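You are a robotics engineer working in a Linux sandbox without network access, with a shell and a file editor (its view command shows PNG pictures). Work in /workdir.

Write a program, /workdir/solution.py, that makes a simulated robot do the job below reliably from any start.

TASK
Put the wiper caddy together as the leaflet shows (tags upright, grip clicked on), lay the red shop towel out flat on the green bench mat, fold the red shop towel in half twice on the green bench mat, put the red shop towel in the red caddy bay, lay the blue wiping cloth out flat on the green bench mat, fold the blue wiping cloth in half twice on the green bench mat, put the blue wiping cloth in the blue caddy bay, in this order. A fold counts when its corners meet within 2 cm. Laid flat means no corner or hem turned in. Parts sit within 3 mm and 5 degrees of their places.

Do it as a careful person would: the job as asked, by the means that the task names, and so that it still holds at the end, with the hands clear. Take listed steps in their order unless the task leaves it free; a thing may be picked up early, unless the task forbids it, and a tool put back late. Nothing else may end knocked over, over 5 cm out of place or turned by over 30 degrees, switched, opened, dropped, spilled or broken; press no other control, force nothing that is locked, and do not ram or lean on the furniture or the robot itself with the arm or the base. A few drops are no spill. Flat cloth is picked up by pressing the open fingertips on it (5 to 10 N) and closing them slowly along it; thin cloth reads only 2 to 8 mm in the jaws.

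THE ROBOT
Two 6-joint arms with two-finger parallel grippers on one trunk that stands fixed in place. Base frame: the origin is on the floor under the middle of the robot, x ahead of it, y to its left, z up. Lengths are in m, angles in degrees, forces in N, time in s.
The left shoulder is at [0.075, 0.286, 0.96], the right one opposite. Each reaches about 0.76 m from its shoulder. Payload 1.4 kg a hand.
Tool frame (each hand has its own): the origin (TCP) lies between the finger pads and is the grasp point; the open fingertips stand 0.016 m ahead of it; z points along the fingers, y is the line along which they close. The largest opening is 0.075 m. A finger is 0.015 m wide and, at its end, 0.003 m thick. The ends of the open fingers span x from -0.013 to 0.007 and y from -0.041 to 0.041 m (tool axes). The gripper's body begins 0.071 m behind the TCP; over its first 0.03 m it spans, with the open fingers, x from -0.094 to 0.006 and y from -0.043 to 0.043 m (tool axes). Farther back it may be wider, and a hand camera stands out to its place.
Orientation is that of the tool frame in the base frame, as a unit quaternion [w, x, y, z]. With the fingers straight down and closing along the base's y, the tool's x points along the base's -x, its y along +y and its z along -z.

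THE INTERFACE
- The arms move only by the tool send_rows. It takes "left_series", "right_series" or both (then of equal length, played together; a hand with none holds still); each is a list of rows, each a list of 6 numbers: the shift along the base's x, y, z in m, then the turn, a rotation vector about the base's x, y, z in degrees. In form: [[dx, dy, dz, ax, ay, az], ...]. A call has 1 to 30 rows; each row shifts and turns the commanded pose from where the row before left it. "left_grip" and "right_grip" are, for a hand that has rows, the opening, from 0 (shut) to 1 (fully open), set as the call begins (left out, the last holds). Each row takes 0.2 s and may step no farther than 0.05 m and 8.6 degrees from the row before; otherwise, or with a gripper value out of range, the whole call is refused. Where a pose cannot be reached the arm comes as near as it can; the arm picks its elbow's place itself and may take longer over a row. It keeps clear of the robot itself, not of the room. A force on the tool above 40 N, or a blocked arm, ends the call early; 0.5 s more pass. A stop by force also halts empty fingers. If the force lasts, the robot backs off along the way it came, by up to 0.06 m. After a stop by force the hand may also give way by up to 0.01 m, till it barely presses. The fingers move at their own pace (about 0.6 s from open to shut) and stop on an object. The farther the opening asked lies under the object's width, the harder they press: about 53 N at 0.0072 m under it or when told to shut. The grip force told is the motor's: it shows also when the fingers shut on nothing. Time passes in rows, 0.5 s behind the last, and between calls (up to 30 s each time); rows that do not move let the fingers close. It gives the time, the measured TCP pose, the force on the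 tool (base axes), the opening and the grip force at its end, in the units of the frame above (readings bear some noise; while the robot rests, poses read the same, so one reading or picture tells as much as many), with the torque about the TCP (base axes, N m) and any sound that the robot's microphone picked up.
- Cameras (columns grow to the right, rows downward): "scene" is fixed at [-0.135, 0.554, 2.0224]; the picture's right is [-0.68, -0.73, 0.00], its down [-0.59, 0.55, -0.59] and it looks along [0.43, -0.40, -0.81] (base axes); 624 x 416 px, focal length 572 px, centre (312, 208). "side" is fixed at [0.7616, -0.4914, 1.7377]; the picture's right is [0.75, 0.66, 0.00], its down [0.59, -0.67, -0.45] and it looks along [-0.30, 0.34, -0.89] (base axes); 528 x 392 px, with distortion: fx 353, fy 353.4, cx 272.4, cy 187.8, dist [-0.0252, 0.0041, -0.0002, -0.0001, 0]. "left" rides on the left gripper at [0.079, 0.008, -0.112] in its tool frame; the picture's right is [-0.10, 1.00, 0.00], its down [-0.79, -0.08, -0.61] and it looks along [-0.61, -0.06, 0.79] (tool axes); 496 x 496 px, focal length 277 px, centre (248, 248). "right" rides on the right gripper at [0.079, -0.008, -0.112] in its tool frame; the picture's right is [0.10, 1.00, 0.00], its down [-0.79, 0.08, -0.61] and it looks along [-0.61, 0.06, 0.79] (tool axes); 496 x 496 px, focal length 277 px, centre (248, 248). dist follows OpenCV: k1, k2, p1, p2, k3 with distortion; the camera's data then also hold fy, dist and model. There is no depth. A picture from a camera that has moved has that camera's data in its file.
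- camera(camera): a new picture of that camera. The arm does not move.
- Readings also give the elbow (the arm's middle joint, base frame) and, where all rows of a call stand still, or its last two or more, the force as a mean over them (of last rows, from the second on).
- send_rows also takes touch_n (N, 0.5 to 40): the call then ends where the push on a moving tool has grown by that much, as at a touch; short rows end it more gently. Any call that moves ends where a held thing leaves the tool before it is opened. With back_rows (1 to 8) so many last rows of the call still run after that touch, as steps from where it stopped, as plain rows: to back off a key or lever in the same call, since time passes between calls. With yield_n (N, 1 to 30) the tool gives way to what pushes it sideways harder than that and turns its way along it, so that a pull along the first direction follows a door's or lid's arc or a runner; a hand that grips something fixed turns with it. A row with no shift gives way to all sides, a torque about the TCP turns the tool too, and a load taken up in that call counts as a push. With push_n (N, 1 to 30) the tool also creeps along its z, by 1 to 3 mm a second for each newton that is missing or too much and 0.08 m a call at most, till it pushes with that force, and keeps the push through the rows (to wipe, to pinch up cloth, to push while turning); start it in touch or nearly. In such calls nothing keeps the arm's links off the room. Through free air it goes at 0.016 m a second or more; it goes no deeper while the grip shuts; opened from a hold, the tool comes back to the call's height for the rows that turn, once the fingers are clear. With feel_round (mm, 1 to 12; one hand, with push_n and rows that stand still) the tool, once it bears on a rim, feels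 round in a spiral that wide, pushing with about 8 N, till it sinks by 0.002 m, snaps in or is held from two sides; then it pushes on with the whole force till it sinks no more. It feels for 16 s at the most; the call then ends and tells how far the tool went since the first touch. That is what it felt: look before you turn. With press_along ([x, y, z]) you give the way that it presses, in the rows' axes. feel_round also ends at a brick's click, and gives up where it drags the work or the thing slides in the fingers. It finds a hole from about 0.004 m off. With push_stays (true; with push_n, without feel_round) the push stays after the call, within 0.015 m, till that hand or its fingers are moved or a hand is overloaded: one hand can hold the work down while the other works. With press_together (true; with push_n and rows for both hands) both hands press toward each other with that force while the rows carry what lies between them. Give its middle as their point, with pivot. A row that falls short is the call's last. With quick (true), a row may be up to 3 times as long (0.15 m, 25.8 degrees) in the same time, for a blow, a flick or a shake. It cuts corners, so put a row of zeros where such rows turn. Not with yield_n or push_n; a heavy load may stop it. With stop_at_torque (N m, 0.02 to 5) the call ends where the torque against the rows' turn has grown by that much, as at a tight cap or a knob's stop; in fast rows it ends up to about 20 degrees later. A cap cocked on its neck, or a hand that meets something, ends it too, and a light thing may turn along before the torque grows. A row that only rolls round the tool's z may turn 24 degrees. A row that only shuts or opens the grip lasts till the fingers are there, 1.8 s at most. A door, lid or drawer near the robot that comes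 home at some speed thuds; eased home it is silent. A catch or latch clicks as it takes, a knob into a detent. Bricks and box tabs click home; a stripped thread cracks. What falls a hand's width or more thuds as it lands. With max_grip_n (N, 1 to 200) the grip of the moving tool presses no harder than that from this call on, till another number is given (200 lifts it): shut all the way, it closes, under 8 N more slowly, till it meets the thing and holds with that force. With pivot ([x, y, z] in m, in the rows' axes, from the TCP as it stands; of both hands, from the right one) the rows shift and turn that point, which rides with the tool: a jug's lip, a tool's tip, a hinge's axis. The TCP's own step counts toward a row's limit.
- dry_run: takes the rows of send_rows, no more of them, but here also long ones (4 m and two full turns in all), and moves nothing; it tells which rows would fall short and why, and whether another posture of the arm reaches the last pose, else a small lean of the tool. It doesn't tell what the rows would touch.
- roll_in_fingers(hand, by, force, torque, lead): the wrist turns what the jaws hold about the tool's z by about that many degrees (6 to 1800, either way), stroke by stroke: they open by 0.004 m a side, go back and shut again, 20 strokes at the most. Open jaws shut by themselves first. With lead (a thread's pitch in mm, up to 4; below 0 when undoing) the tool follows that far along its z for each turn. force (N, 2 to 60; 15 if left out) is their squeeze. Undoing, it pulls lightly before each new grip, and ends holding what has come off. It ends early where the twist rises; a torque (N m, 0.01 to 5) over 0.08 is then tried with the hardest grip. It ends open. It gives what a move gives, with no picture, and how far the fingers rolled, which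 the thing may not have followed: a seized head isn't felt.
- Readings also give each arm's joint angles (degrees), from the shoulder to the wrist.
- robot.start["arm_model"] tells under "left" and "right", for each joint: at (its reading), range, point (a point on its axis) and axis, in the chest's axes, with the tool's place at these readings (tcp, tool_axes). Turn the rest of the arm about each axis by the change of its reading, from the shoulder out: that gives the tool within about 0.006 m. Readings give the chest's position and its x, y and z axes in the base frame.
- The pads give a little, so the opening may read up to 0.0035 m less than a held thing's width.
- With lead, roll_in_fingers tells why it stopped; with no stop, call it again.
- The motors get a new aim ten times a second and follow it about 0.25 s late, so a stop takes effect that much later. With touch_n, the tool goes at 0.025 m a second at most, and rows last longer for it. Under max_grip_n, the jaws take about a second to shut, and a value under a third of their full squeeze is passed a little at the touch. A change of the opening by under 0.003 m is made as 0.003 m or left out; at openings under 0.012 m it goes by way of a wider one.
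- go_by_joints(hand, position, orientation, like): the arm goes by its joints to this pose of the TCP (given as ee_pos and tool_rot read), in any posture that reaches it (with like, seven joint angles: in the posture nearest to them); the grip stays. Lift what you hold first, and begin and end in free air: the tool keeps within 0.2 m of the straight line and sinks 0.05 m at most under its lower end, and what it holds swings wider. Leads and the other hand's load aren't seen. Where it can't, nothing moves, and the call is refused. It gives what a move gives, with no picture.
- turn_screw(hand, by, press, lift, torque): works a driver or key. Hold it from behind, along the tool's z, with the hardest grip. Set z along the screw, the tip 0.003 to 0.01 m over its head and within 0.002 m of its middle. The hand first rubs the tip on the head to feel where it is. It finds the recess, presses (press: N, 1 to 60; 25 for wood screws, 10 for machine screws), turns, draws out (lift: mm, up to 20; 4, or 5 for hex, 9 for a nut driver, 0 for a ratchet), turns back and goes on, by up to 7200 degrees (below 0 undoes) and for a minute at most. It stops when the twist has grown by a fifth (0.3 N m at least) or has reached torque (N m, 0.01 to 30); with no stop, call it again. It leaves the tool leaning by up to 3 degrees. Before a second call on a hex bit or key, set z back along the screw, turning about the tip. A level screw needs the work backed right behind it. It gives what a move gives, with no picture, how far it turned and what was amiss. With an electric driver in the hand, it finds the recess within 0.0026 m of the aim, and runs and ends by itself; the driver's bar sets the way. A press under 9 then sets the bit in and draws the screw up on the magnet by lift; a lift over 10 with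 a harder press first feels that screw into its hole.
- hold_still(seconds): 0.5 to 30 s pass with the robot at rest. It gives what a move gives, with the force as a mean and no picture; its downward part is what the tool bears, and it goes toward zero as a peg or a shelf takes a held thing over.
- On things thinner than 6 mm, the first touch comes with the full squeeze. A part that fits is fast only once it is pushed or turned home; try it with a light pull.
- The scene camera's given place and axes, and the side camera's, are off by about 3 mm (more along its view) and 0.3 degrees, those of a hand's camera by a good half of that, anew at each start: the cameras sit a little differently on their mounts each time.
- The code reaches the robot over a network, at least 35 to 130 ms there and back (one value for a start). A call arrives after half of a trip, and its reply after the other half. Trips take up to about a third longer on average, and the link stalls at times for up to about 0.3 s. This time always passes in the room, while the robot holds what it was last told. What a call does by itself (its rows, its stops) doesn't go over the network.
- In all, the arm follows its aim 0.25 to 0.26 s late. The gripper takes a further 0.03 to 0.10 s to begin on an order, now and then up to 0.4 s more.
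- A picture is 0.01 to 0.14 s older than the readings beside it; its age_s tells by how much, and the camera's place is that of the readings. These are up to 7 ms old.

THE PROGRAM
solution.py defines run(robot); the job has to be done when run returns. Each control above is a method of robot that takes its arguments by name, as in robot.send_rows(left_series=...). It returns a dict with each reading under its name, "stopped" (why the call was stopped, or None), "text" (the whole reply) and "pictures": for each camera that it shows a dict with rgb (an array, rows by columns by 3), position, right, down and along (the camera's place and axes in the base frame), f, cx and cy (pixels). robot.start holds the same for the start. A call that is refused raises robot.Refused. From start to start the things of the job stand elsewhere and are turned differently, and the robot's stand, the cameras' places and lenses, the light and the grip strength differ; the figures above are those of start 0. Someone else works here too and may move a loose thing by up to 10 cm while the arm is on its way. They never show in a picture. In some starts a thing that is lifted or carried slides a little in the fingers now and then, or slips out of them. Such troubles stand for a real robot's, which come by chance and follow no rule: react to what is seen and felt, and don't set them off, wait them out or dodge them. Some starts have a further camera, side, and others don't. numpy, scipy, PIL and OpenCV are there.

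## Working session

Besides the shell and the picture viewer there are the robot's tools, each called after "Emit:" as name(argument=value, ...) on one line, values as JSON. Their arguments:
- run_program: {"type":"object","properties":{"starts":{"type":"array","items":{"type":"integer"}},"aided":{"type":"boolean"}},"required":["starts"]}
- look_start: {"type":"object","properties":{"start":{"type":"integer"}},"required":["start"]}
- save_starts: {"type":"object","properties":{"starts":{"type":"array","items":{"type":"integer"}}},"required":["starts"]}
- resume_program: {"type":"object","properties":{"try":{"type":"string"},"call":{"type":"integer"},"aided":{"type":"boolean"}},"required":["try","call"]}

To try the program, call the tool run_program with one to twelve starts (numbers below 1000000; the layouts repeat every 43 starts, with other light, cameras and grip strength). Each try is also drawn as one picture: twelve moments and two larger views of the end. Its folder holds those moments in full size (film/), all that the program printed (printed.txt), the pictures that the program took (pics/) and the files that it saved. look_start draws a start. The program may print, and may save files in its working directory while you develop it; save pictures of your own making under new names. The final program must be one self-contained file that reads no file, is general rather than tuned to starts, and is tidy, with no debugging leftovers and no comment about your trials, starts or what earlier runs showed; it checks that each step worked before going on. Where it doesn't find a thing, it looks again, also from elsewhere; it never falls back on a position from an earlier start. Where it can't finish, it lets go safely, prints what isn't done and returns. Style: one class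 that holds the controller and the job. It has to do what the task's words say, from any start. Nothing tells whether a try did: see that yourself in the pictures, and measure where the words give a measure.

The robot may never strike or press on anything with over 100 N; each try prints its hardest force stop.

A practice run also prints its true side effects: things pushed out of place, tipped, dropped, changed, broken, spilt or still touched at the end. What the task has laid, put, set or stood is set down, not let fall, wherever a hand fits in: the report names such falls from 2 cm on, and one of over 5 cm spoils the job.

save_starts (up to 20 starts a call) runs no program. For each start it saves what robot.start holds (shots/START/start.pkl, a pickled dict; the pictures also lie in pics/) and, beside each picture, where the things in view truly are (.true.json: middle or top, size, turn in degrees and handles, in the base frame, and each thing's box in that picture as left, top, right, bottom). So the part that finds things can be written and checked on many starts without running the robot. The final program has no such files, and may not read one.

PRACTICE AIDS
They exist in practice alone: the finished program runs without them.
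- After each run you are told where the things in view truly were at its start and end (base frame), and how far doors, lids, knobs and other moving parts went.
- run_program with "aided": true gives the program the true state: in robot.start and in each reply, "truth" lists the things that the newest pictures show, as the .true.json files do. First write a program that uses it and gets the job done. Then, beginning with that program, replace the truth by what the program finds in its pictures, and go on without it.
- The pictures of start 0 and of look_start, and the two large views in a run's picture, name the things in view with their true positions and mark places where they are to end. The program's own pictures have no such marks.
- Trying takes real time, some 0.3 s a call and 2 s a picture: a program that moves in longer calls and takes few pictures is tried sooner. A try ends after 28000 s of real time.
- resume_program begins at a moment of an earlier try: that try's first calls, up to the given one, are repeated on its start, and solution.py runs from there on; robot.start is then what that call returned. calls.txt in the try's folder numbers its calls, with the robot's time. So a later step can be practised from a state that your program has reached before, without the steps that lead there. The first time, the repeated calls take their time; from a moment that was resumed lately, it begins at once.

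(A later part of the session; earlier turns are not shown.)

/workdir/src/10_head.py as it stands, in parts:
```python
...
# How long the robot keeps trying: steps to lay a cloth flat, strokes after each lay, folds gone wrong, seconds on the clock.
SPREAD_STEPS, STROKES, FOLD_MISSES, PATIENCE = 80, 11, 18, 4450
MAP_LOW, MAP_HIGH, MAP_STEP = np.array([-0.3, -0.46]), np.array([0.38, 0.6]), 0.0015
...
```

Emit:
run_program(starts=[171,430,431,432,433,434,435,436,437,438,439,440])

```text
start 171: the program ran to its end; ended at 563 s after 249 calls; force stops 1, the hardest at 43 N; side effects: none; picture: runs/072_start171/film.png
truly, at the start (base frame, m): divider middle [0.369, -0.479, 0.788], turned 9.0 degrees; red tag middle [0.522, -0.494, 0.781], turned 6.0 degrees; blue tag middle [0.616, -0.474, 0.781], turned 14.0 degrees; carry grip middle [0.705, -0.376, 0.753], turned 95.0 degrees; red shop towel middle [0.356, 0.273, 0.757], its own corners [[0.392, 0.306, 0.741], [0.458, 0.255, 0.746], [0.268, 0.281, 0.741], [0.292, 0.337, 0.748]], 25% lying open; green bench mat top [0.425, 0.0, 0.742], turned -90.0 degrees; red caddy bay top [0.368, -0.305, 0.744], turned -90.0 degrees; blue wiping cloth middle [0.569, 0.321, 0.759], its own corners [[0.507, 0.315, 0.741], [0.55, 0.232, 0.741], [0.566, 0.229, 0.788], [0.563, 0.45, 0.741]], 24% lying open; blue caddy bay top [0.562, -0.305, 0.744], turned -90.0 degrees; divider stand middle [0.369, -0.479, 0.753], turned 9.0 degrees; first tag stand middle [0.522, -0.494, 0.753], turned 6.0 degrees; wiper caddy middle [0.465, -0.301, 0.765], turned -90.0 degrees; second tag stand middle [0.616, -0.474, 0.753], turned 14.0 degrees; return spring middle [0.435, -0.853, 0.746], turned -90.0 degrees
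truly, at the end (base frame, m): divider middle [0.451, -0.304, 0.786], turned -92.0 degrees; red tag middle [0.436, -0.547, 0.781], turned 30.0 degrees; blue tag middle [0.471, -0.537, 0.781], turned 38.0 degrees; carry grip middle [0.523, -0.428, 0.752], turned 11.0 degrees; red shop towel middle [0.356, 0.273, 0.757], its own corners [[0.392, 0.306, 0.741], [0.458, 0.255, 0.746], [0.268, 0.281, 0.741], [0.292, 0.337, 0.748]], 25% lying open; green bench mat top [0.425, 0.0, 0.742], turned -90.0 degrees; red caddy bay top [0.354, -0.3, 0.744], turned -92.0 degrees; blue wiping cloth middle [0.569, 0.321, 0.759], its own corners [[0.507, 0.315, 0.741], [0.55, 0.232, 0.741], [0.566, 0.229, 0.788], [0.563, 0.45, 0.741]], 24% lying open; blue caddy bay top [0.548, -0.306, 0.744], turned -92.0 degrees; first tag stand middle [0.439, -0.546, 0.753], turned 30.0 degrees; wiper caddy middle [0.451, -0.299, 0.765], turned -92.0 degrees; second tag stand middle [0.503, -0.511, 0.753], turned 38.0 degrees
Stopped: the grip does not go into its place. Not done: fit the grip; fit the red tag; fit the blue tag; lay flat, fold and stow the red cloth; lay flat, fold and stow the blue cloth

start 430: the program ran to its end; ended at 820 s after 464 calls; force stops 0; side effects: none; picture: runs/072_start430/film.png
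truly, at the start (base frame, m): divider middle [0.343, -0.488, 0.788], turned -26.0 degrees; red tag middle [0.505, -0.484, 0.781], turned -14.0 degrees; blue tag middle [0.684, -0.457, 0.781], turned 1.0 degrees; carry grip middle [0.725, -0.234, 0.753], turned 82.0 degrees; red shop towel middle [0.385, 0.367, 0.757], its own corners [[0.421, 0.393, 0.741], [0.484, 0.347, 0.751], [0.322, 0.344, 0.741], [0.343, 0.448, 0.748]], 26% lying open; green bench mat top [0.425, 0.0, 0.742], turned -90.0 degrees; red caddy bay top [0.368, -0.305, 0.744], turned -90.0 degrees; blue wiping cloth middle [0.598, 0.36, 0.759], its own corners [[0.52, 0.364, 0.741], [0.518, 0.301, 0.741], [0.587, 0.279, 0.753], [0.63, 0.467, 0.741]], 23% lying open; blue caddy bay top [0.562, -0.305, 0.744], turned -90.0 degrees; divider stand middle [0.343, -0.488, 0.753], turned -26.0 degrees; first tag stand middle [0.505, -0.484, 0.753], turned -14.0 degrees; wiper caddy middle [0.465, -0.301, 0.765], turned -90.0 degrees; leaflet middle [0.744, 0.055, 0.873], turned -86.0 degrees
truly, at the end (base frame, m): divider middle [0.464, -0.306, 0.786], turned -90.0 degrees; red tag middle [0.365, -0.202, 0.779], turned 0.0 degrees; blue tag middle [0.565, -0.203, 0.779], turned 0.0 degrees; carry grip middle [0.464, -0.306, 0.827], turned -90.0 degrees; red shop towel middle [0.362, -0.295, 0.749], its own corners [[0.301, -0.228, 0.747], [0.299, -0.232, 0.759], [0.291, -0.236, 0.746], [0.298, -0.228, 0.745]], 25% lying open; green bench mat top [0.425, 0.0, 0.742], turned -90.0 degrees; red caddy bay top [0.368, -0.305, 0.744], turned -90.0 degrees; blue wiping cloth middle [0.563, -0.308, 0.749], its own corners [[0.501, -0.239, 0.747], [0.503, -0.244, 0.745], [0.499, -0.242, 0.749], [0.502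, -0.24, 0.749]], 27% lying open; blue caddy bay top [0.562, -0.305, 0.744], turned -90.0 degrees; divider stand middle [0.343, -0.488, 0.753], turned -26.0 degrees; wiper caddy middle [0.465, -0.301, 0.765], turned -90.0 degrees; first tag stand middle [0.505, -0.482, 0.753], turned -14.0 degrees
The caddy is put together and both cloths lie folded in their bays.

start 431: the program ran to its end; ended at 1793 s after 1012 calls; force stops 4, the hardest at 50 N; side effects: none; picture: runs/072_start431/film.png
truly, at the start (base frame, m): divider middle [0.368, -0.459, 0.788], turned -1.0 degrees; red tag middle [0.524, -0.501, 0.781], turned 30.0 degrees; blue tag middle [0.659, -0.488, 0.781], turned -4.0 degrees; carry grip middle [0.763, -0.277, 0.753], turned 112.0 degrees; red shop towel middle [0.36, 0.344, 0.76], its own corners [[0.394, 0.365, 0.741], [0.454, 0.318, 0.752], [0.294, 0.315, 0.741], [0.316, 0.417, 0.741]], 24% lying open; green bench mat top [0.425, 0.0, 0.742], turned -90.0 degrees; red caddy bay top [0.368, -0.305, 0.744], turned -90.0 degrees; blue wiping cloth middle [0.564, 0.319, 0.759], its own corners [[0.501, 0.311, 0.741], [0.533, 0.231, 0.744], [0.567, 0.224, 0.75], [0.559, 0.442, 0.741]], 22% lying open; blue caddy bay top [0.562, -0.305, 0.744], turned -90.0 degrees; divider stand middle [0.368, -0.459, 0.753], turned -1.0 degrees; first tag stand middle [0.524, -0.501, 0.753], turned 30.0 degrees; wiper caddy middle [0.465, -0.301, 0.765], turned -90.0 degrees
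truly, at the end (base frame, m): divider middle [0.465, -0.307, 0.786], turned -90.0 degrees; red tag middle [0.365, -0.204, 0.779], turned -180.0 degrees; blue tag middle [0.564, -0.203, 0.779], turned 0.0 degrees; carry grip middle [0.465, -0.307, 0.827], turned 90.0 degrees; red shop towel middle [0.362, -0.305, 0.752], its own corners [[0.302, -0.264, 0.756], [0.316, -0.238, 0.745], [0.298, -0.236, 0.756], [0.296, -0.24, 0.765]], 25% lying open; green bench mat top [0.425, 0.0, 0.742], turned -90.0 degrees; red caddy bay top [0.368, -0.306, 0.744], turned -90.0 degrees; blue wiping cloth middle [0.372, 0.0, 0.748], its own corners [[0.495, -0.13, 0.754], [0.279, -0.098, 0.743], [0.265, 0.095, 0.772], [0.465, 0.085, 0.743]], 68% lying open; blue caddy bay top [0.562, -0.306, 0.744], turned -90.0 degrees; divider stand middle [0.368, -0.455, 0.753], turned 0.0 degrees; wiper caddy middle [0.465, -0.302, 0.765], turned -90.0 degrees; first tag stand middle [0.522, -0.5, 0.753], turned 35.0 degrees
Stopped: the blue cloth does not come to lie flat. Not done: lay flat, fold and stow the blue cloth

start 432: the program ran to its end; ended at 1096 s after 663 calls; force stops 0; side effects: none; picture: runs/072_start432/film.png
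truly, at the start (base frame, m): divider middle [0.369, -0.472, 0.788], turned 8.0 degrees; red tag middle [0.52, -0.451, 0.781], turned -5.0 degrees; blue tag middle [0.63, -0.497, 0.781], turned -30.0 degrees; carry grip middle [0.631, -0.025, 0.753], turned 78.0 degrees; red shop towel middle [0.363, 0.287, 0.758], its own corners [[0.396, 0.308, 0.741], [0.455, 0.256, 0.748], [0.286, 0.293, 0.741], [0.32, 0.357, 0.741]], 25% lying open; green bench mat top [0.425, 0.0, 0.742], turned -90.0 degrees; red caddy bay top [0.368, -0.305, 0.744], turned -90.0 degrees; blue wiping cloth middle [0.584, 0.342, 0.76], its own corners [[0.513, 0.322, 0.741], [0.56, 0.25, 0.741], [0.622, 0.306, 0.78], [0.595, 0.464, 0.741]], 24% lying open; blue caddy bay top [0.562, -0.305, 0.744], turned -90.0 degrees; divider stand middle [0.369, -0.472, 0.753], turned 8.0 degrees; wiper caddy middle [0.465, -0.301, 0.765], turned -90.0 degrees; first tag stand middle [0.52, -0.451, 0.753], turned -5.0 degrees; second tag stand middle [0.63, -0.497, 0.753], turned -30.0 degrees
truly, at the end (base frame, m): divider middle [0.464, -0.305, 0.786], turned 90.0 degrees; red tag middle [0.365, -0.202, 0.779], turned 0.0 degrees; blue tag middle [0.565, -0.203, 0.779], turned 0.0 degrees; carry grip middle [0.464, -0.305, 0.827], turned 90.0 degrees; red shop towel middle [0.361, -0.296, 0.748], its own corners [[0.294, -0.229, 0.746], [0.296, -0.236, 0.745], [0.294, -0.232, 0.752], [0.295, -0.229, 0.748]], 25% lying open; green bench mat top [0.425, 0.0, 0.742], turned -90.0 degrees; red caddy bay top [0.368, -0.305, 0.744], turned -90.0 degrees; blue wiping cloth middle [0.558, -0.302, 0.748], its own corners [[0.493, -0.237, 0.746], [0.491, -0.237, 0.748], [0.489, -0.241, 0.752], [0.495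, -0.243, 0.745]], 26% lying open; blue caddy bay top [0.562, -0.305, 0.744], turned -90.0 degrees; divider stand middle [0.369, -0.472, 0.753], turned 8.0 degrees; wiper caddy middle [0.465, -0.301, 0.765], turned -90.0 degrees; first tag stand middle [0.52, -0.453, 0.753], turned -4.0 degrees
The caddy is put together and both cloths lie folded in their bays.

start 433: the program ran to its end; ended at 1507 s after 871 calls; force stops 0; side effects: none; picture: runs/072_start433/film.png
truly, at the start (base frame, m): divider middle [0.36, -0.461, 0.788], turned -4.0 degrees; red tag middle [0.521, -0.457, 0.781], turned -16.0 degrees; blue tag middle [0.749, -0.404, 0.781], turned 30.0 degrees; carry grip middle [0.669, -0.062, 0.753], turned 90.0 degrees; red shop towel middle [0.381, 0.362, 0.757], its own corners [[0.43, 0.372, 0.741], [0.438, 0.295, 0.744], [0.29, 0.392, 0.741], [0.349, 0.449, 0.745]], 25% lying open; green bench mat top [0.425, 0.0, 0.742], turned -90.0 degrees; red caddy bay top [0.368, -0.305, 0.744], turned -90.0 degrees; blue wiping cloth middle [0.616, 0.372, 0.757], its own corners [[0.545, 0.348, 0.741], [0.612, 0.284, 0.742], [0.605, 0.264, 0.768], [0.583, 0.48, 0.741]], 23% lying open; blue caddy bay top [0.562, -0.305, 0.744], turned -90.0 degrees; divider stand middle [0.36, -0.461, 0.753], turned -4.0 degrees; first tag stand middle [0.521, -0.457, 0.753], turned -16.0 degrees; wiper caddy middle [0.465, -0.301, 0.765], turned -90.0 degrees
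truly, at the end (base frame, m): divider middle [0.465, -0.306, 0.786], turned -90.0 degrees; red tag middle [0.365, -0.203, 0.779], turned 0.0 degrees; blue tag middle [0.565, -0.202, 0.779], turned 0.0 degrees; carry grip middle [0.465, -0.306, 0.827], turned 90.0 degrees; red shop towel middle [0.359, -0.309, 0.749], its own corners [[0.293, -0.24, 0.75], [0.304, -0.24, 0.745], [0.301, -0.235, 0.746], [0.308, -0.235, 0.749]], 27% lying open; green bench mat top [0.425, 0.0, 0.742], turned -90.0 degrees; red caddy bay top [0.368, -0.305, 0.744], turned -90.0 degrees; blue wiping cloth middle [0.555, -0.3, 0.748], its own corners [[0.49, -0.234, 0.75], [0.493, -0.238, 0.745], [0.49, -0.235, 0.754], [0.489, -0.232, 0.753]], 27% lying open; blue caddy bay top [0.562, -0.305, 0.744], turned -90.0 degrees; divider stand middle [0.36, -0.458, 0.753], turned -4.0 degrees; wiper caddy middle [0.465, -0.301, 0.765], turned -90.0 degrees; first tag stand middle [0.521, -0.457, 0.753], turned -16.0 degrees
The caddy is put together and both cloths lie folded in their bays.

start 434: the program ran to its end; ended at 1510 s after 816 calls; force stops 0; side effects: none; picture: runs/072_start434/film.png
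truly, at the start (base frame, m): divider middle [0.35, -0.518, 0.788], turned 1.0 degrees; red tag middle [0.502, -0.506, 0.781], turned 6.0 degrees; blue tag middle [0.597, -0.519, 0.781], turned -7.0 degrees; carry grip middle [0.625, -0.025, 0.753], turned 124.0 degrees; red shop towel middle [0.358, 0.209, 0.755], its own corners [[0.416, 0.229, 0.741], [0.441, 0.164, 0.759], [0.264, 0.228, 0.741], [0.338, 0.296, 0.742]], 28% lying open; green bench mat top [0.425, -0.05, 0.742], turned -90.0 degrees; red caddy bay top [0.368, -0.355, 0.744], turned -90.0 degrees; blue wiping cloth middle [0.582, 0.223, 0.757], its own corners [[0.513, 0.215, 0.741], [0.555, 0.123, 0.744], [0.568, 0.148, 0.761], [0.57, 0.327, 0.741]], 23% lying open; blue caddy bay top [0.562, -0.355, 0.744], turned -90.0 degrees; divider stand middle [0.35, -0.518, 0.753], turned 1.0 degrees; wiper caddy middle [0.465, -0.351, 0.765], turned -90.0 degrees; first tag stand middle [0.502, -0.506, 0.753], turned 6.0 degrees
truly, at the end (base frame, m): divider middle [0.465, -0.356, 0.786], turned -90.0 degrees; red tag middle [0.365, -0.253, 0.779], turned 0.0 degrees; blue tag middle [0.565, -0.253, 0.779], turned 0.0 degrees; carry grip middle [0.465, -0.356, 0.827], turned -90.0 degrees; red shop towel middle [0.362, -0.356, 0.75], its own corners [[0.295, -0.288, 0.751], [0.297, -0.294, 0.751], [0.297, -0.295, 0.745], [0.315, -0.286, 0.745]], 26% lying open; green bench mat top [0.425, -0.05, 0.742], turned -90.0 degrees; red caddy bay top [0.368, -0.355, 0.744], turned -90.0 degrees; blue wiping cloth middle [0.562, -0.346, 0.749], its own corners [[0.503, -0.274, 0.751], [0.506, -0.274, 0.75], [0.497, -0.283, 0.745], [0.508, -0.28, 0.755]], 26% lying open; blue caddy bay top [0.562, -0.355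, 0.744], turned -90.0 degrees; divider stand middle [0.35, -0.518, 0.753], turned 1.0 degrees; wiper caddy middle [0.465, -0.351, 0.765], turned -90.0 degrees; first tag stand middle [0.502, -0.506, 0.753], turned 6.0 degrees; orange lead middle [0.48, 0.725, 0.743]; second tag stand middle [0.596, -0.519, 0.753], turned -8.0 degrees
The caddy is put together and both cloths lie folded in their bays.

start 435: the program ran to its end; ended at 1178 s after 686 calls; force stops 0; side effects: none; picture: runs/072_start435/film.png
truly, at the start (base frame, m): divider middle [0.345, -0.498, 0.788], turned -18.0 degrees; red tag middle [0.503, -0.491, 0.781], turned 26.0 degrees; blue tag middle [0.649, -0.48, 0.781], turned 24.0 degrees; carry grip middle [0.64, -0.113, 0.753], turned -71.0 degrees; red shop towel middle [0.369, 0.295, 0.758], its own corners [[0.407, 0.318, 0.741], [0.469, 0.277, 0.746], [0.279, 0.305, 0.741], [0.321, 0.371, 0.741]], 28% lying open; green bench mat top [0.425, 0.0, 0.742], turned -90.0 degrees; red caddy bay top [0.368, -0.305, 0.744], turned -90.0 degrees; blue wiping cloth middle [0.628, 0.333, 0.756], its own corners [[0.552, 0.291, 0.741], [0.594, 0.234, 0.763], [0.634, 0.239, 0.745], [0.624, 0.455, 0.741]], 23% lying open; blue caddy bay top [0.562, -0.305, 0.744], turned -90.0 degrees; divider stand middle [0.345, -0.498, 0.753], turned -18.0 degrees; first tag stand middle [0.503, -0.491, 0.753], turned 26.0 degrees; wiper caddy middle [0.465, -0.301, 0.765], turned -90.0 degrees
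truly, at the end (base frame, m): divider middle [0.465, -0.305, 0.786], turned -90.0 degrees; red tag middle [0.365, -0.202, 0.779], turned 0.0 degrees; blue tag middle [0.565, -0.203, 0.779], turned 0.0 degrees; carry grip middle [0.465, -0.305, 0.827], turned 90.0 degrees; red shop towel middle [0.367, -0.296, 0.749], its own corners [[0.307, -0.229, 0.757], [0.31, -0.227, 0.745], [0.311, -0.225, 0.753], [0.321, -0.241, 0.754]], 26% lying open; green bench mat top [0.425, 0.0, 0.742], turned -90.0 degrees; red caddy bay top [0.368, -0.305, 0.744], turned -90.0 degrees; blue wiping cloth middle [0.558, -0.292, 0.75], its own corners [[0.5, -0.222, 0.75], [0.504, -0.225, 0.745], [0.481, -0.237, 0.747], [0.484, -0.23, 0.747]], 27% lying open; blue caddy bay top [0.562, -0.305, 0.744], turned -90.0 degrees; divider stand middle [0.345, -0.498, 0.753], turned -18.0 degrees; wiper caddy middle [0.465, -0.301, 0.765], turned -90.0 degrees; first tag stand middle [0.503, -0.491, 0.753], turned 27.0 degrees
The caddy is put together and both cloths lie folded in their bays.

start 436: the program ran to its end; ended at 980 s after 542 calls; force stops 0; side effects: none; picture: runs/072_start436/film.png
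truly, at the start (base frame, m): divider middle [0.359, -0.489, 0.788], turned -19.0 degrees; red tag middle [0.507, -0.488, 0.781], turned 7.0 degrees; blue tag middle [0.613, -0.479, 0.781], turned -22.0 degrees; carry grip middle [0.608, -0.112, 0.753], turned -93.0 degrees; red shop towel middle [0.386, 0.341, 0.758], its own corners [[0.439, 0.359, 0.741], [0.454, 0.284, 0.741], [0.297, 0.369, 0.741], [0.367, 0.411, 0.742]], 24% lying open; green bench mat top [0.425, 0.0, 0.742], turned -90.0 degrees; red caddy bay top [0.368, -0.305, 0.744], turned -90.0 degrees; blue wiping cloth middle [0.605, 0.383, 0.76], its own corners [[0.539, 0.364, 0.741], [0.589, 0.285, 0.746], [0.627, 0.32, 0.795], [0.579, 0.502, 0.741]], 25% lying open; blue caddy bay top [0.562, -0.305, 0.744], turned -90.0 degrees; divider stand middle [0.359, -0.489, 0.753], turned -19.0 degrees; first tag stand middle [0.507, -0.488, 0.753], turned 7.0 degrees; wiper caddy middle [0.465, -0.301, 0.765], turned -90.0 degrees; second tag stand middle [0.613, -0.479, 0.753], turned -22.0 degrees
truly, at the end (base frame, m): divider middle [0.465, -0.305, 0.786], turned 90.0 degrees; red tag middle [0.364, -0.202, 0.779], turned 0.0 degrees; blue tag middle [0.565, -0.202, 0.779], turned 0.0 degrees; carry grip middle [0.465, -0.305, 0.827], turned -90.0 degrees; red shop towel middle [0.36, -0.297, 0.749], its own corners [[0.3, -0.225, 0.746], [0.304, -0.231, 0.745], [0.298, -0.236, 0.749], [0.302, -0.224, 0.748]], 26% lying open; green bench mat top [0.425, 0.0, 0.742], turned -90.0 degrees; red caddy bay top [0.368, -0.305, 0.744], turned -90.0 degrees; blue wiping cloth middle [0.555, -0.299, 0.749], its own corners [[0.493, -0.231, 0.746], [0.491, -0.239, 0.745], [0.49, -0.235, 0.754],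 [0.494, -0.232, 0.754]], 27% lying open; blue caddy bay top [0.562, -0.305, 0.744], turned -90.0 degrees; divider stand middle [0.359, -0.49, 0.753], turned -19.0 degrees; wiper caddy middle [0.465, -0.301, 0.765], turned -90.0 degrees; first tag stand middle [0.507, -0.488, 0.753], turned 7.0 degrees; second tag stand middle [0.613, -0.481, 0.753], turned -22.0 degrees
The caddy is put together and both cloths lie folded in their bays.

start 437: the program ran to its end; ended at 817 s after 462 calls; force stops 0; side effects: none; picture: runs/072_start437/film.png
truly, at the start (base frame, m): divider middle [0.351, -0.49, 0.788], turned 21.0 degrees; red tag middle [0.528, -0.46, 0.781], turned 5.0 degrees; blue tag middle [0.703, -0.456, 0.781], turned 9.0 degrees; carry grip middle [0.621, -0.136, 0.753], turned 57.0 degrees; red shop towel middle [0.363, 0.343, 0.758], its own corners [[0.408, 0.37, 0.741], [0.451, 0.326, 0.757], [0.299, 0.359, 0.741], [0.326, 0.429, 0.741]], 27% lying open; green bench mat top [0.425, 0.0, 0.742], turned -90.0 degrees; red caddy bay top [0.368, -0.305, 0.744], turned -90.0 degrees; blue wiping cloth middle [0.582, 0.264, 0.755], its own corners [[0.496, 0.277, 0.741], [0.548, 0.169, 0.744], [0.567, 0.173, 0.761], [0.603, 0.39, 0.741]], 26% lying open; blue caddy bay top [0.562, -0.305, 0.744], turned -90.0 degrees; divider stand middle [0.351, -0.49, 0.753], turned 21.0 degrees; wiper caddy middle [0.465, -0.301, 0.765], turned -90.0 degrees; first tag stand middle [0.528, -0.46, 0.753], turned 5.0 degrees
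truly, at the end (base frame, m): divider middle [0.464, -0.305, 0.786], turned 90.0 degrees; red tag middle [0.365, -0.203, 0.779], turned 0.0 degrees; blue tag middle [0.564, -0.202, 0.779], turned 0.0 degrees; carry grip middle [0.464, -0.305, 0.827], turned 90.0 degrees; red shop towel middle [0.362, -0.306, 0.748], its own corners [[0.299, -0.244, 0.747], [0.296, -0.242, 0.753], [0.294, -0.237, 0.749], [0.306, -0.236, 0.747]], 27% lying open; green bench mat top [0.425, 0.0, 0.742], turned -90.0 degrees; red caddy bay top [0.368, -0.305, 0.744], turned -90.0 degrees; blue wiping cloth middle [0.559, -0.298, 0.748], its own corners [[0.499, -0.226, 0.747], [0.502, -0.229, 0.745], [0.496, -0.231, 0.753], [0.503, -0.226, 0.749]], 27% lying open; blue caddy bay top [0.562, -0.305, 0.744], turned -90.0 degrees; divider stand middle [0.35, -0.488, 0.753], turned 22.0 degrees; wiper caddy middle [0.465, -0.301, 0.765], turned -90.0 degrees; first tag stand middle [0.528, -0.459, 0.753], turned 5.0 degrees
The caddy is put together and both cloths lie folded in their bays.

start 438: the program ran to its end; ended at 1921 s after 1080 calls; force stops 1, the hardest at 40 N; side effects: none; picture: runs/072_start438/film.png
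truly, at the start (base frame, m): divider middle [0.316, -0.516, 0.788], turned 8.0 degrees; red tag middle [0.477, -0.509, 0.781], turned 0.0 degrees; blue tag middle [0.571, -0.541, 0.781], turned 6.0 degrees; carry grip middle [0.58, -0.158, 0.753], turned 60.0 degrees; red shop towel middle [0.347, 0.328, 0.757], its own corners [[0.381, 0.34, 0.742], [0.442, 0.296, 0.762], [0.252, 0.266, 0.741], [0.276, 0.393, 0.742]], 28% lying open; green bench mat top [0.375, -0.05, 0.742], turned -90.0 degrees; red caddy bay top [0.318, -0.355, 0.744], turned -90.0 degrees; blue wiping cloth middle [0.556, 0.261, 0.759], its own corners [[0.481, 0.242, 0.741], [0.541, 0.163, 0.741], [0.58, 0.223, 0.791], [0.52, 0.379, 0.741]], 25% lying open; blue caddy bay top [0.512, -0.355, 0.744], turned -90.0 degrees; divider stand middle [0.316, -0.516, 0.753], turned 8.0 degrees; first tag stand middle [0.477, -0.509, 0.753], turned 0.0 degrees; wiper caddy middle [0.415, -0.351, 0.765], turned -90.0 degrees; second tag stand middle [0.571, -0.541, 0.753], turned 6.0 degrees; return spring middle [0.385, -0.903, 0.746], turned -90.0 degrees
truly, at the end (base frame, m): divider middle [0.415, -0.355, 0.786], turned -90.0 degrees; red tag middle [0.315, -0.252, 0.779], turned 0.0 degrees; blue tag middle [0.515, -0.252, 0.779], turned 0.0 degrees; carry grip middle [0.415, -0.355, 0.827], turned -90.0 degrees; red shop towel middle [0.301, -0.342, 0.749], its own corners [[0.236, -0.285, 0.746], [0.239, -0.278, 0.745], [0.228, -0.282, 0.745], [0.226, -0.297, 0.753]], 27% lying open; green bench mat top [0.375, -0.05, 0.742], turned -90.0 degrees; red caddy bay top [0.318, -0.355, 0.744], turned -90.0 degrees; blue wiping cloth middle [0.502, -0.344, 0.75], its own corners [[0.443,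 -0.274, 0.748], [0.448, -0.271, 0.745], [0.445, -0.277, 0.745], [0.448, -0.281, 0.751]], 25% lying open; blue caddy bay top [0.512, -0.355, 0.744], turned -90.0 degrees; divider stand middle [0.315, -0.512, 0.753], turned 8.0 degrees; wiper caddy middle [0.415, -0.351, 0.765], turned -90.0 degrees; first tag stand middle [0.476, -0.507, 0.753], turned 0.0 degrees; orange lead middle [0.43, 0.725, 0.743]; second tag stand middle [0.57, -0.538, 0.753], turned 6.0 degrees
The caddy is put together and both cloths lie folded in their bays.

start 439: the program ran to its end; ended at 1654 s after 886 calls; force stops 13, the hardest at 54 N; side effects: none; picture: runs/072_start439/film.png
truly, at the start (base frame, m): divider middle [0.353, -0.455, 0.788], turned 7.0 degrees; red tag middle [0.507, -0.448, 0.781], turned 0.0 degrees; blue tag middle [0.71, -0.387, 0.781], turned -7.0 degrees; carry grip middle [0.61, -0.111, 0.754], turned 2.0 degrees; red shop towel middle [0.329, 0.327, 0.757], its own corners [[0.377, 0.343, 0.741], [0.405, 0.262, 0.745], [0.245, 0.348, 0.741], [0.301, 0.407, 0.746]], 25% lying open; green bench mat top [0.425, 0.0, 0.742], turned -90.0 degrees; red caddy bay top [0.368, -0.305, 0.744], turned -90.0 degrees; blue wiping cloth middle [0.581, 0.342, 0.757], its own corners [[0.519, 0.285, 0.741], [0.587, 0.246, 0.747], [0.606, 0.244, 0.766], [0.535, 0.442, 0.741]], 24% lying open; blue caddy bay top [0.562, -0.305, 0.744], turned -90.0 degrees; divider stand middle [0.353, -0.455, 0.753], turned 7.0 degrees; first tag stand middle [0.507, -0.448, 0.753], turned 0.0 degrees; wiper caddy middle [0.465, -0.301, 0.765], turned -90.0 degrees
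truly, at the end (base frame, m): divider middle [0.465, -0.306, 0.786], turned -90.0 degrees; red tag middle [0.365, -0.203, 0.779], turned 0.0 degrees; blue tag middle [0.564, -0.203, 0.779], turned 0.0 degrees; carry grip middle [0.465, -0.306, 0.827], turned -90.0 degrees; red shop towel middle [0.467, -0.022, 0.763], its own corners [[0.465, 0.054, 0.743], [0.462, -0.013, 0.765], [0.453, -0.03, 0.743], [0.489, 0.01, 0.746]], 19% lying open; green bench mat top [0.425, 0.0, 0.742], turned -90.0 degrees; red caddy bay top [0.368, -0.305, 0.744], turned -90.0 degrees; blue wiping cloth middle [0.581, 0.342, 0.757], its own corners [[0.519, 0.285, 0.741], [0.587, 0.246, 0.747], [0.606, 0.244, 0.766], [0.535, 0.442, 0.741]], 24% lying open; blue caddy bay top [0.562, -0.305, 0.744], turned -90.0 degrees; divider stand middle [0.352, -0.454, 0.753], turned 7.0 degrees; wiper caddy middle [0.465, -0.301, 0.765], turned -90.0 degrees; first tag stand middle [0.507, -0.448, 0.753], turned 1.0 degrees
Stopped: the red cloth does not come to lie flat. Not done: lay flat, fold and stow the red cloth; lay flat, fold and stow the blue cloth

start 440: the program ran to its end; ended at 1715 s after 952 calls; force stops 0; side effects: none; picture: runs/072_start440/film.png
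truly, at the start (base frame, m): divider middle [0.369, -0.473, 0.788], turned -4.0 degrees; red tag middle [0.521, -0.483, 0.781], turned 10.0 degrees; blue tag middle [0.651, -0.459, 0.781], turned -20.0 degrees; carry grip middle [0.608, -0.005, 0.754], turned -132.0 degrees; red shop towel middle [0.348, 0.296, 0.758], its own corners [[0.376, 0.31, 0.741], [0.43, 0.244, 0.752], [0.238, 0.279, 0.741], [0.312, 0.377, 0.748]], 25% lying open; green bench mat top [0.425, 0.0, 0.742], turned -90.0 degrees; red caddy bay top [0.368, -0.305, 0.744], turned -90.0 degrees; blue wiping cloth middle [0.585, 0.351, 0.76], its own corners [[0.514, 0.356, 0.741], [0.52, 0.27, 0.749], [0.584, 0.261, 0.741], [0.601, 0.458, 0.741]], 23% lying open; blue caddy bay top [0.562, -0.305, 0.744], turned -90.0 degrees; divider stand middle [0.369, -0.473, 0.753], turned -4.0 degrees; wiper caddy middle [0.465, -0.301, 0.765], turned -90.0 degrees; first tag stand middle [0.521, -0.483, 0.753], turned 10.0 degrees; second tag stand middle [0.651, -0.459, 0.753], turned -20.0 degrees
truly, at the end (base frame, m): divider middle [0.464, -0.309, 0.786], turned -91.0 degrees; red tag middle [0.364, -0.205, 0.779], turned -1.0 degrees; blue tag middle [0.564, -0.207, 0.779], turned -1.0 degrees; carry grip middle [0.464, -0.309, 0.827], turned 89.0 degrees; red shop towel middle [0.399, 0.016, 0.747], its own corners [[0.355, 0.163, 0.743], [0.358, 0.151, 0.762], [0.324, -0.113, 0.758], [0.338, -0.107, 0.752]], 47% lying open; green bench mat top [0.425, 0.0, 0.742], turned -90.0 degrees; red caddy bay top [0.366, -0.308, 0.744], turned -91.0 degrees; blue wiping cloth middle [0.585, 0.351, 0.76], its own corners [[0.514, 0.356, 0.741], [0.52, 0.27, 0.749], [0.584, 0.261, 0.741], [0.601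, 0.458, 0.741]], 23% lying open; blue caddy bay top [0.56, -0.31, 0.744], turned -91.0 degrees; divider stand middle [0.369, -0.473, 0.753], turned -4.0 degrees; wiper caddy middle [0.463, -0.305, 0.765], turned -91.0 degrees; first tag stand middle [0.521, -0.485, 0.753], turned 10.0 degrees
Stopped: the red cloth does not come to lie flat. Not done: lay flat, fold and stow the red cloth; lay flat, fold and stow the blue cloth
```

```bash
cd /workdir; cat > /tmp/c.py <<'E'
import numpy as np, itertools
D={430:([[0.301,-0.228,0.747],[0.299,-0.232,0.759],[0.291,-0.236,0.746],[0.298,-0.228,0.745]],[[0.501,-0.239,0.747],[0.503,-0.244,0.745],[0.499,-0.242,0.749],[0.502,-0.24,0.749]]),
431:([[0.302,-0.264,0.756],[0.316,-0.238,0.745],[0.298,-0.236,0.756],[0.296,-0.24,0.765]],),
432:([[0.294,-0.229,0.746],[0.296,-0.236,0.745],[0.294,-0.232,0.752],[0.295,-0.229,0.748]],[[0.493,-0.237,0.746],[0.491,-0.237,0.748],[0.489,-0.241,0.752],[0.495,-0.243,0.745]]),
433:([[0.293,-0.24,0.75],[0.304,-0.24,0.745],[0.301,-0.235,0.746],[0.308,-0.235,0.749]],[[0.49,-0.234,0.75],[0.493,-0.238,0.745],[0.49,-0.235,0.754],[0.489,-0.232,0.753]]),
434:([[0.295,-0.288,0.751],[0.297,-0.294,0.751],[0.297,-0.295,0.745],[0.315,-0.286,0.745]],[[0.503,-0.274,0.751],[0.506,-0.274,0.75],[0.497,-0.283,0.745],[0.508,-0.28,0.755]]),
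435:([[0.307,-0.229,0.757],[0.31,-0.227,0.745],[0.311,-0.225,0.753],[0.321,-0.241,0.754]],[[0.5,-0.222,0.75],[0.504,-0.225,0.745],[0.481,-0.237,0.747],[0.484,-0.23,0.747]]),
436:([[0.3,-0.225,0.746],[0.304,-0.231,0.745],[0.298,-0.236,0.749],[0.302,-0.224,0.748]],[[0.493,-0.231,0.746],[0.491,-0.239,0.745],[0.49,-0.235,0.754],[0.494,-0.232,0.754]]),
437:([[0.299,-0.244,0.747],[0.296,-0.242,0.753],[0.294,-0.237,0.749],[0.306,-0.236,0.747]],[[0.499,-0.226,0.747],[0.502,-0.229,0.745],[0.496,-0.231,0.753],[0.503,-0.226,0.749]]),
438:([[0.236,-0.285,0.746],[0.239,-0.278,0.745],[0.228,-0.282,0.745],[0.226,-0.297,0.753]],[[0.443,-0.274,0.748],[0.448,-0.271,0.745],[0.445,-0.277,0.745],[0.448,-0.281,0.751]])}
for s,cs in D.items(): print(s,[round(1000*max(np.linalg.norm(np.subtract(a,b)) for a,b in itertools.combinations(c,2)),1) for c in cs])
E
python3 /tmp/c.py | sed 's/np.float64//g'; ls -l --time-style=full-iso runs/072_start*/printed.txt | awk '{print $7,$9}'; ls runs/072_start171; grep -v "send_rows$\|camera$" runs/072_start*/calls.txt | head; sed -i 's/PATIENCE = 80, 11, 18, 4450/PATIENCE = 80, 11, 18, 25000/' src/10_head.py; python3 dev/strip.py; diff bak/solution_072.py solution.py; cp solution.py bak/solution_072_long.py
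```

```text
430 [(15.8), (6.0)]
431 [(31.5)]
432 [(8.3), (9.4)]
433 [(15.8), (10.8)]
434 [(21.0), (15.2)]
435 [(19.9), (26.0)]
436 [(12.7), (11.8)]
437 [(13.1), (10.2)]
438 [(24.4), (11.7)]
01:17:59.348666617 runs/072_start171/printed.txt
01:35:20.180619874 runs/072_start430/printed.txt
02:18:32.212503469 runs/072_start431/printed.txt
01:44:58.156593918 runs/072_start432/printed.txt
02:06:55.404534762 runs/072_start433/printed.txt
02:05:51.484537632 runs/072_start434/printed.txt
01:51:18.892576819 runs/072_start435/printed.txt
01:40:36.776605656 runs/072_start436/printed.txt
01:36:28.928616787 runs/072_start437/printed.txt
02:20:33.720498012 runs/072_start438/printed.txt
02:18:23.724503850 runs/072_start439/printed.txt
02:17:49.068505406 runs/072_start440/printed.txt
calls.txt
film
film.png
pics
printed.txt
solution.py
runs/072_start431/calls.txt:434 787.1 s hold_still
runs/072_start431/calls.txt:700 1266.8 s hold_still
runs/072_start431/calls.txt:874 1571.2 s hold_still
runs/072_start431/calls.txt:891 1596.8 s hold_still
runs/072_start432/calls.txt:355 609.7 s hold_still
runs/072_start435/calls.txt:301 542.5 s hold_still
runs/072_start435/calls.txt:414 730.6 s hold_still
runs/072_start438/calls.txt:914 1652.9 s hold_still
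runs/072_start440/calls.txt:170 291.5 s hold_still
runs/072_start440/calls.txt:209 360.1 s hold_still
unused globals []
unused attrs {'__init__'} unknown attrs set()
work unused set() unknown {'trouble'}
2259 lines; longest 150 ; over 135: 13
88c88
< SPREAD_STEPS, STROKES, FOLD_MISSES, PATIENCE = 80, 11, 18, 4450
---
> SPREAD_STEPS, STROKES, FOLD_MISSES, PATIENCE = 80, 11, 18, 25000
```

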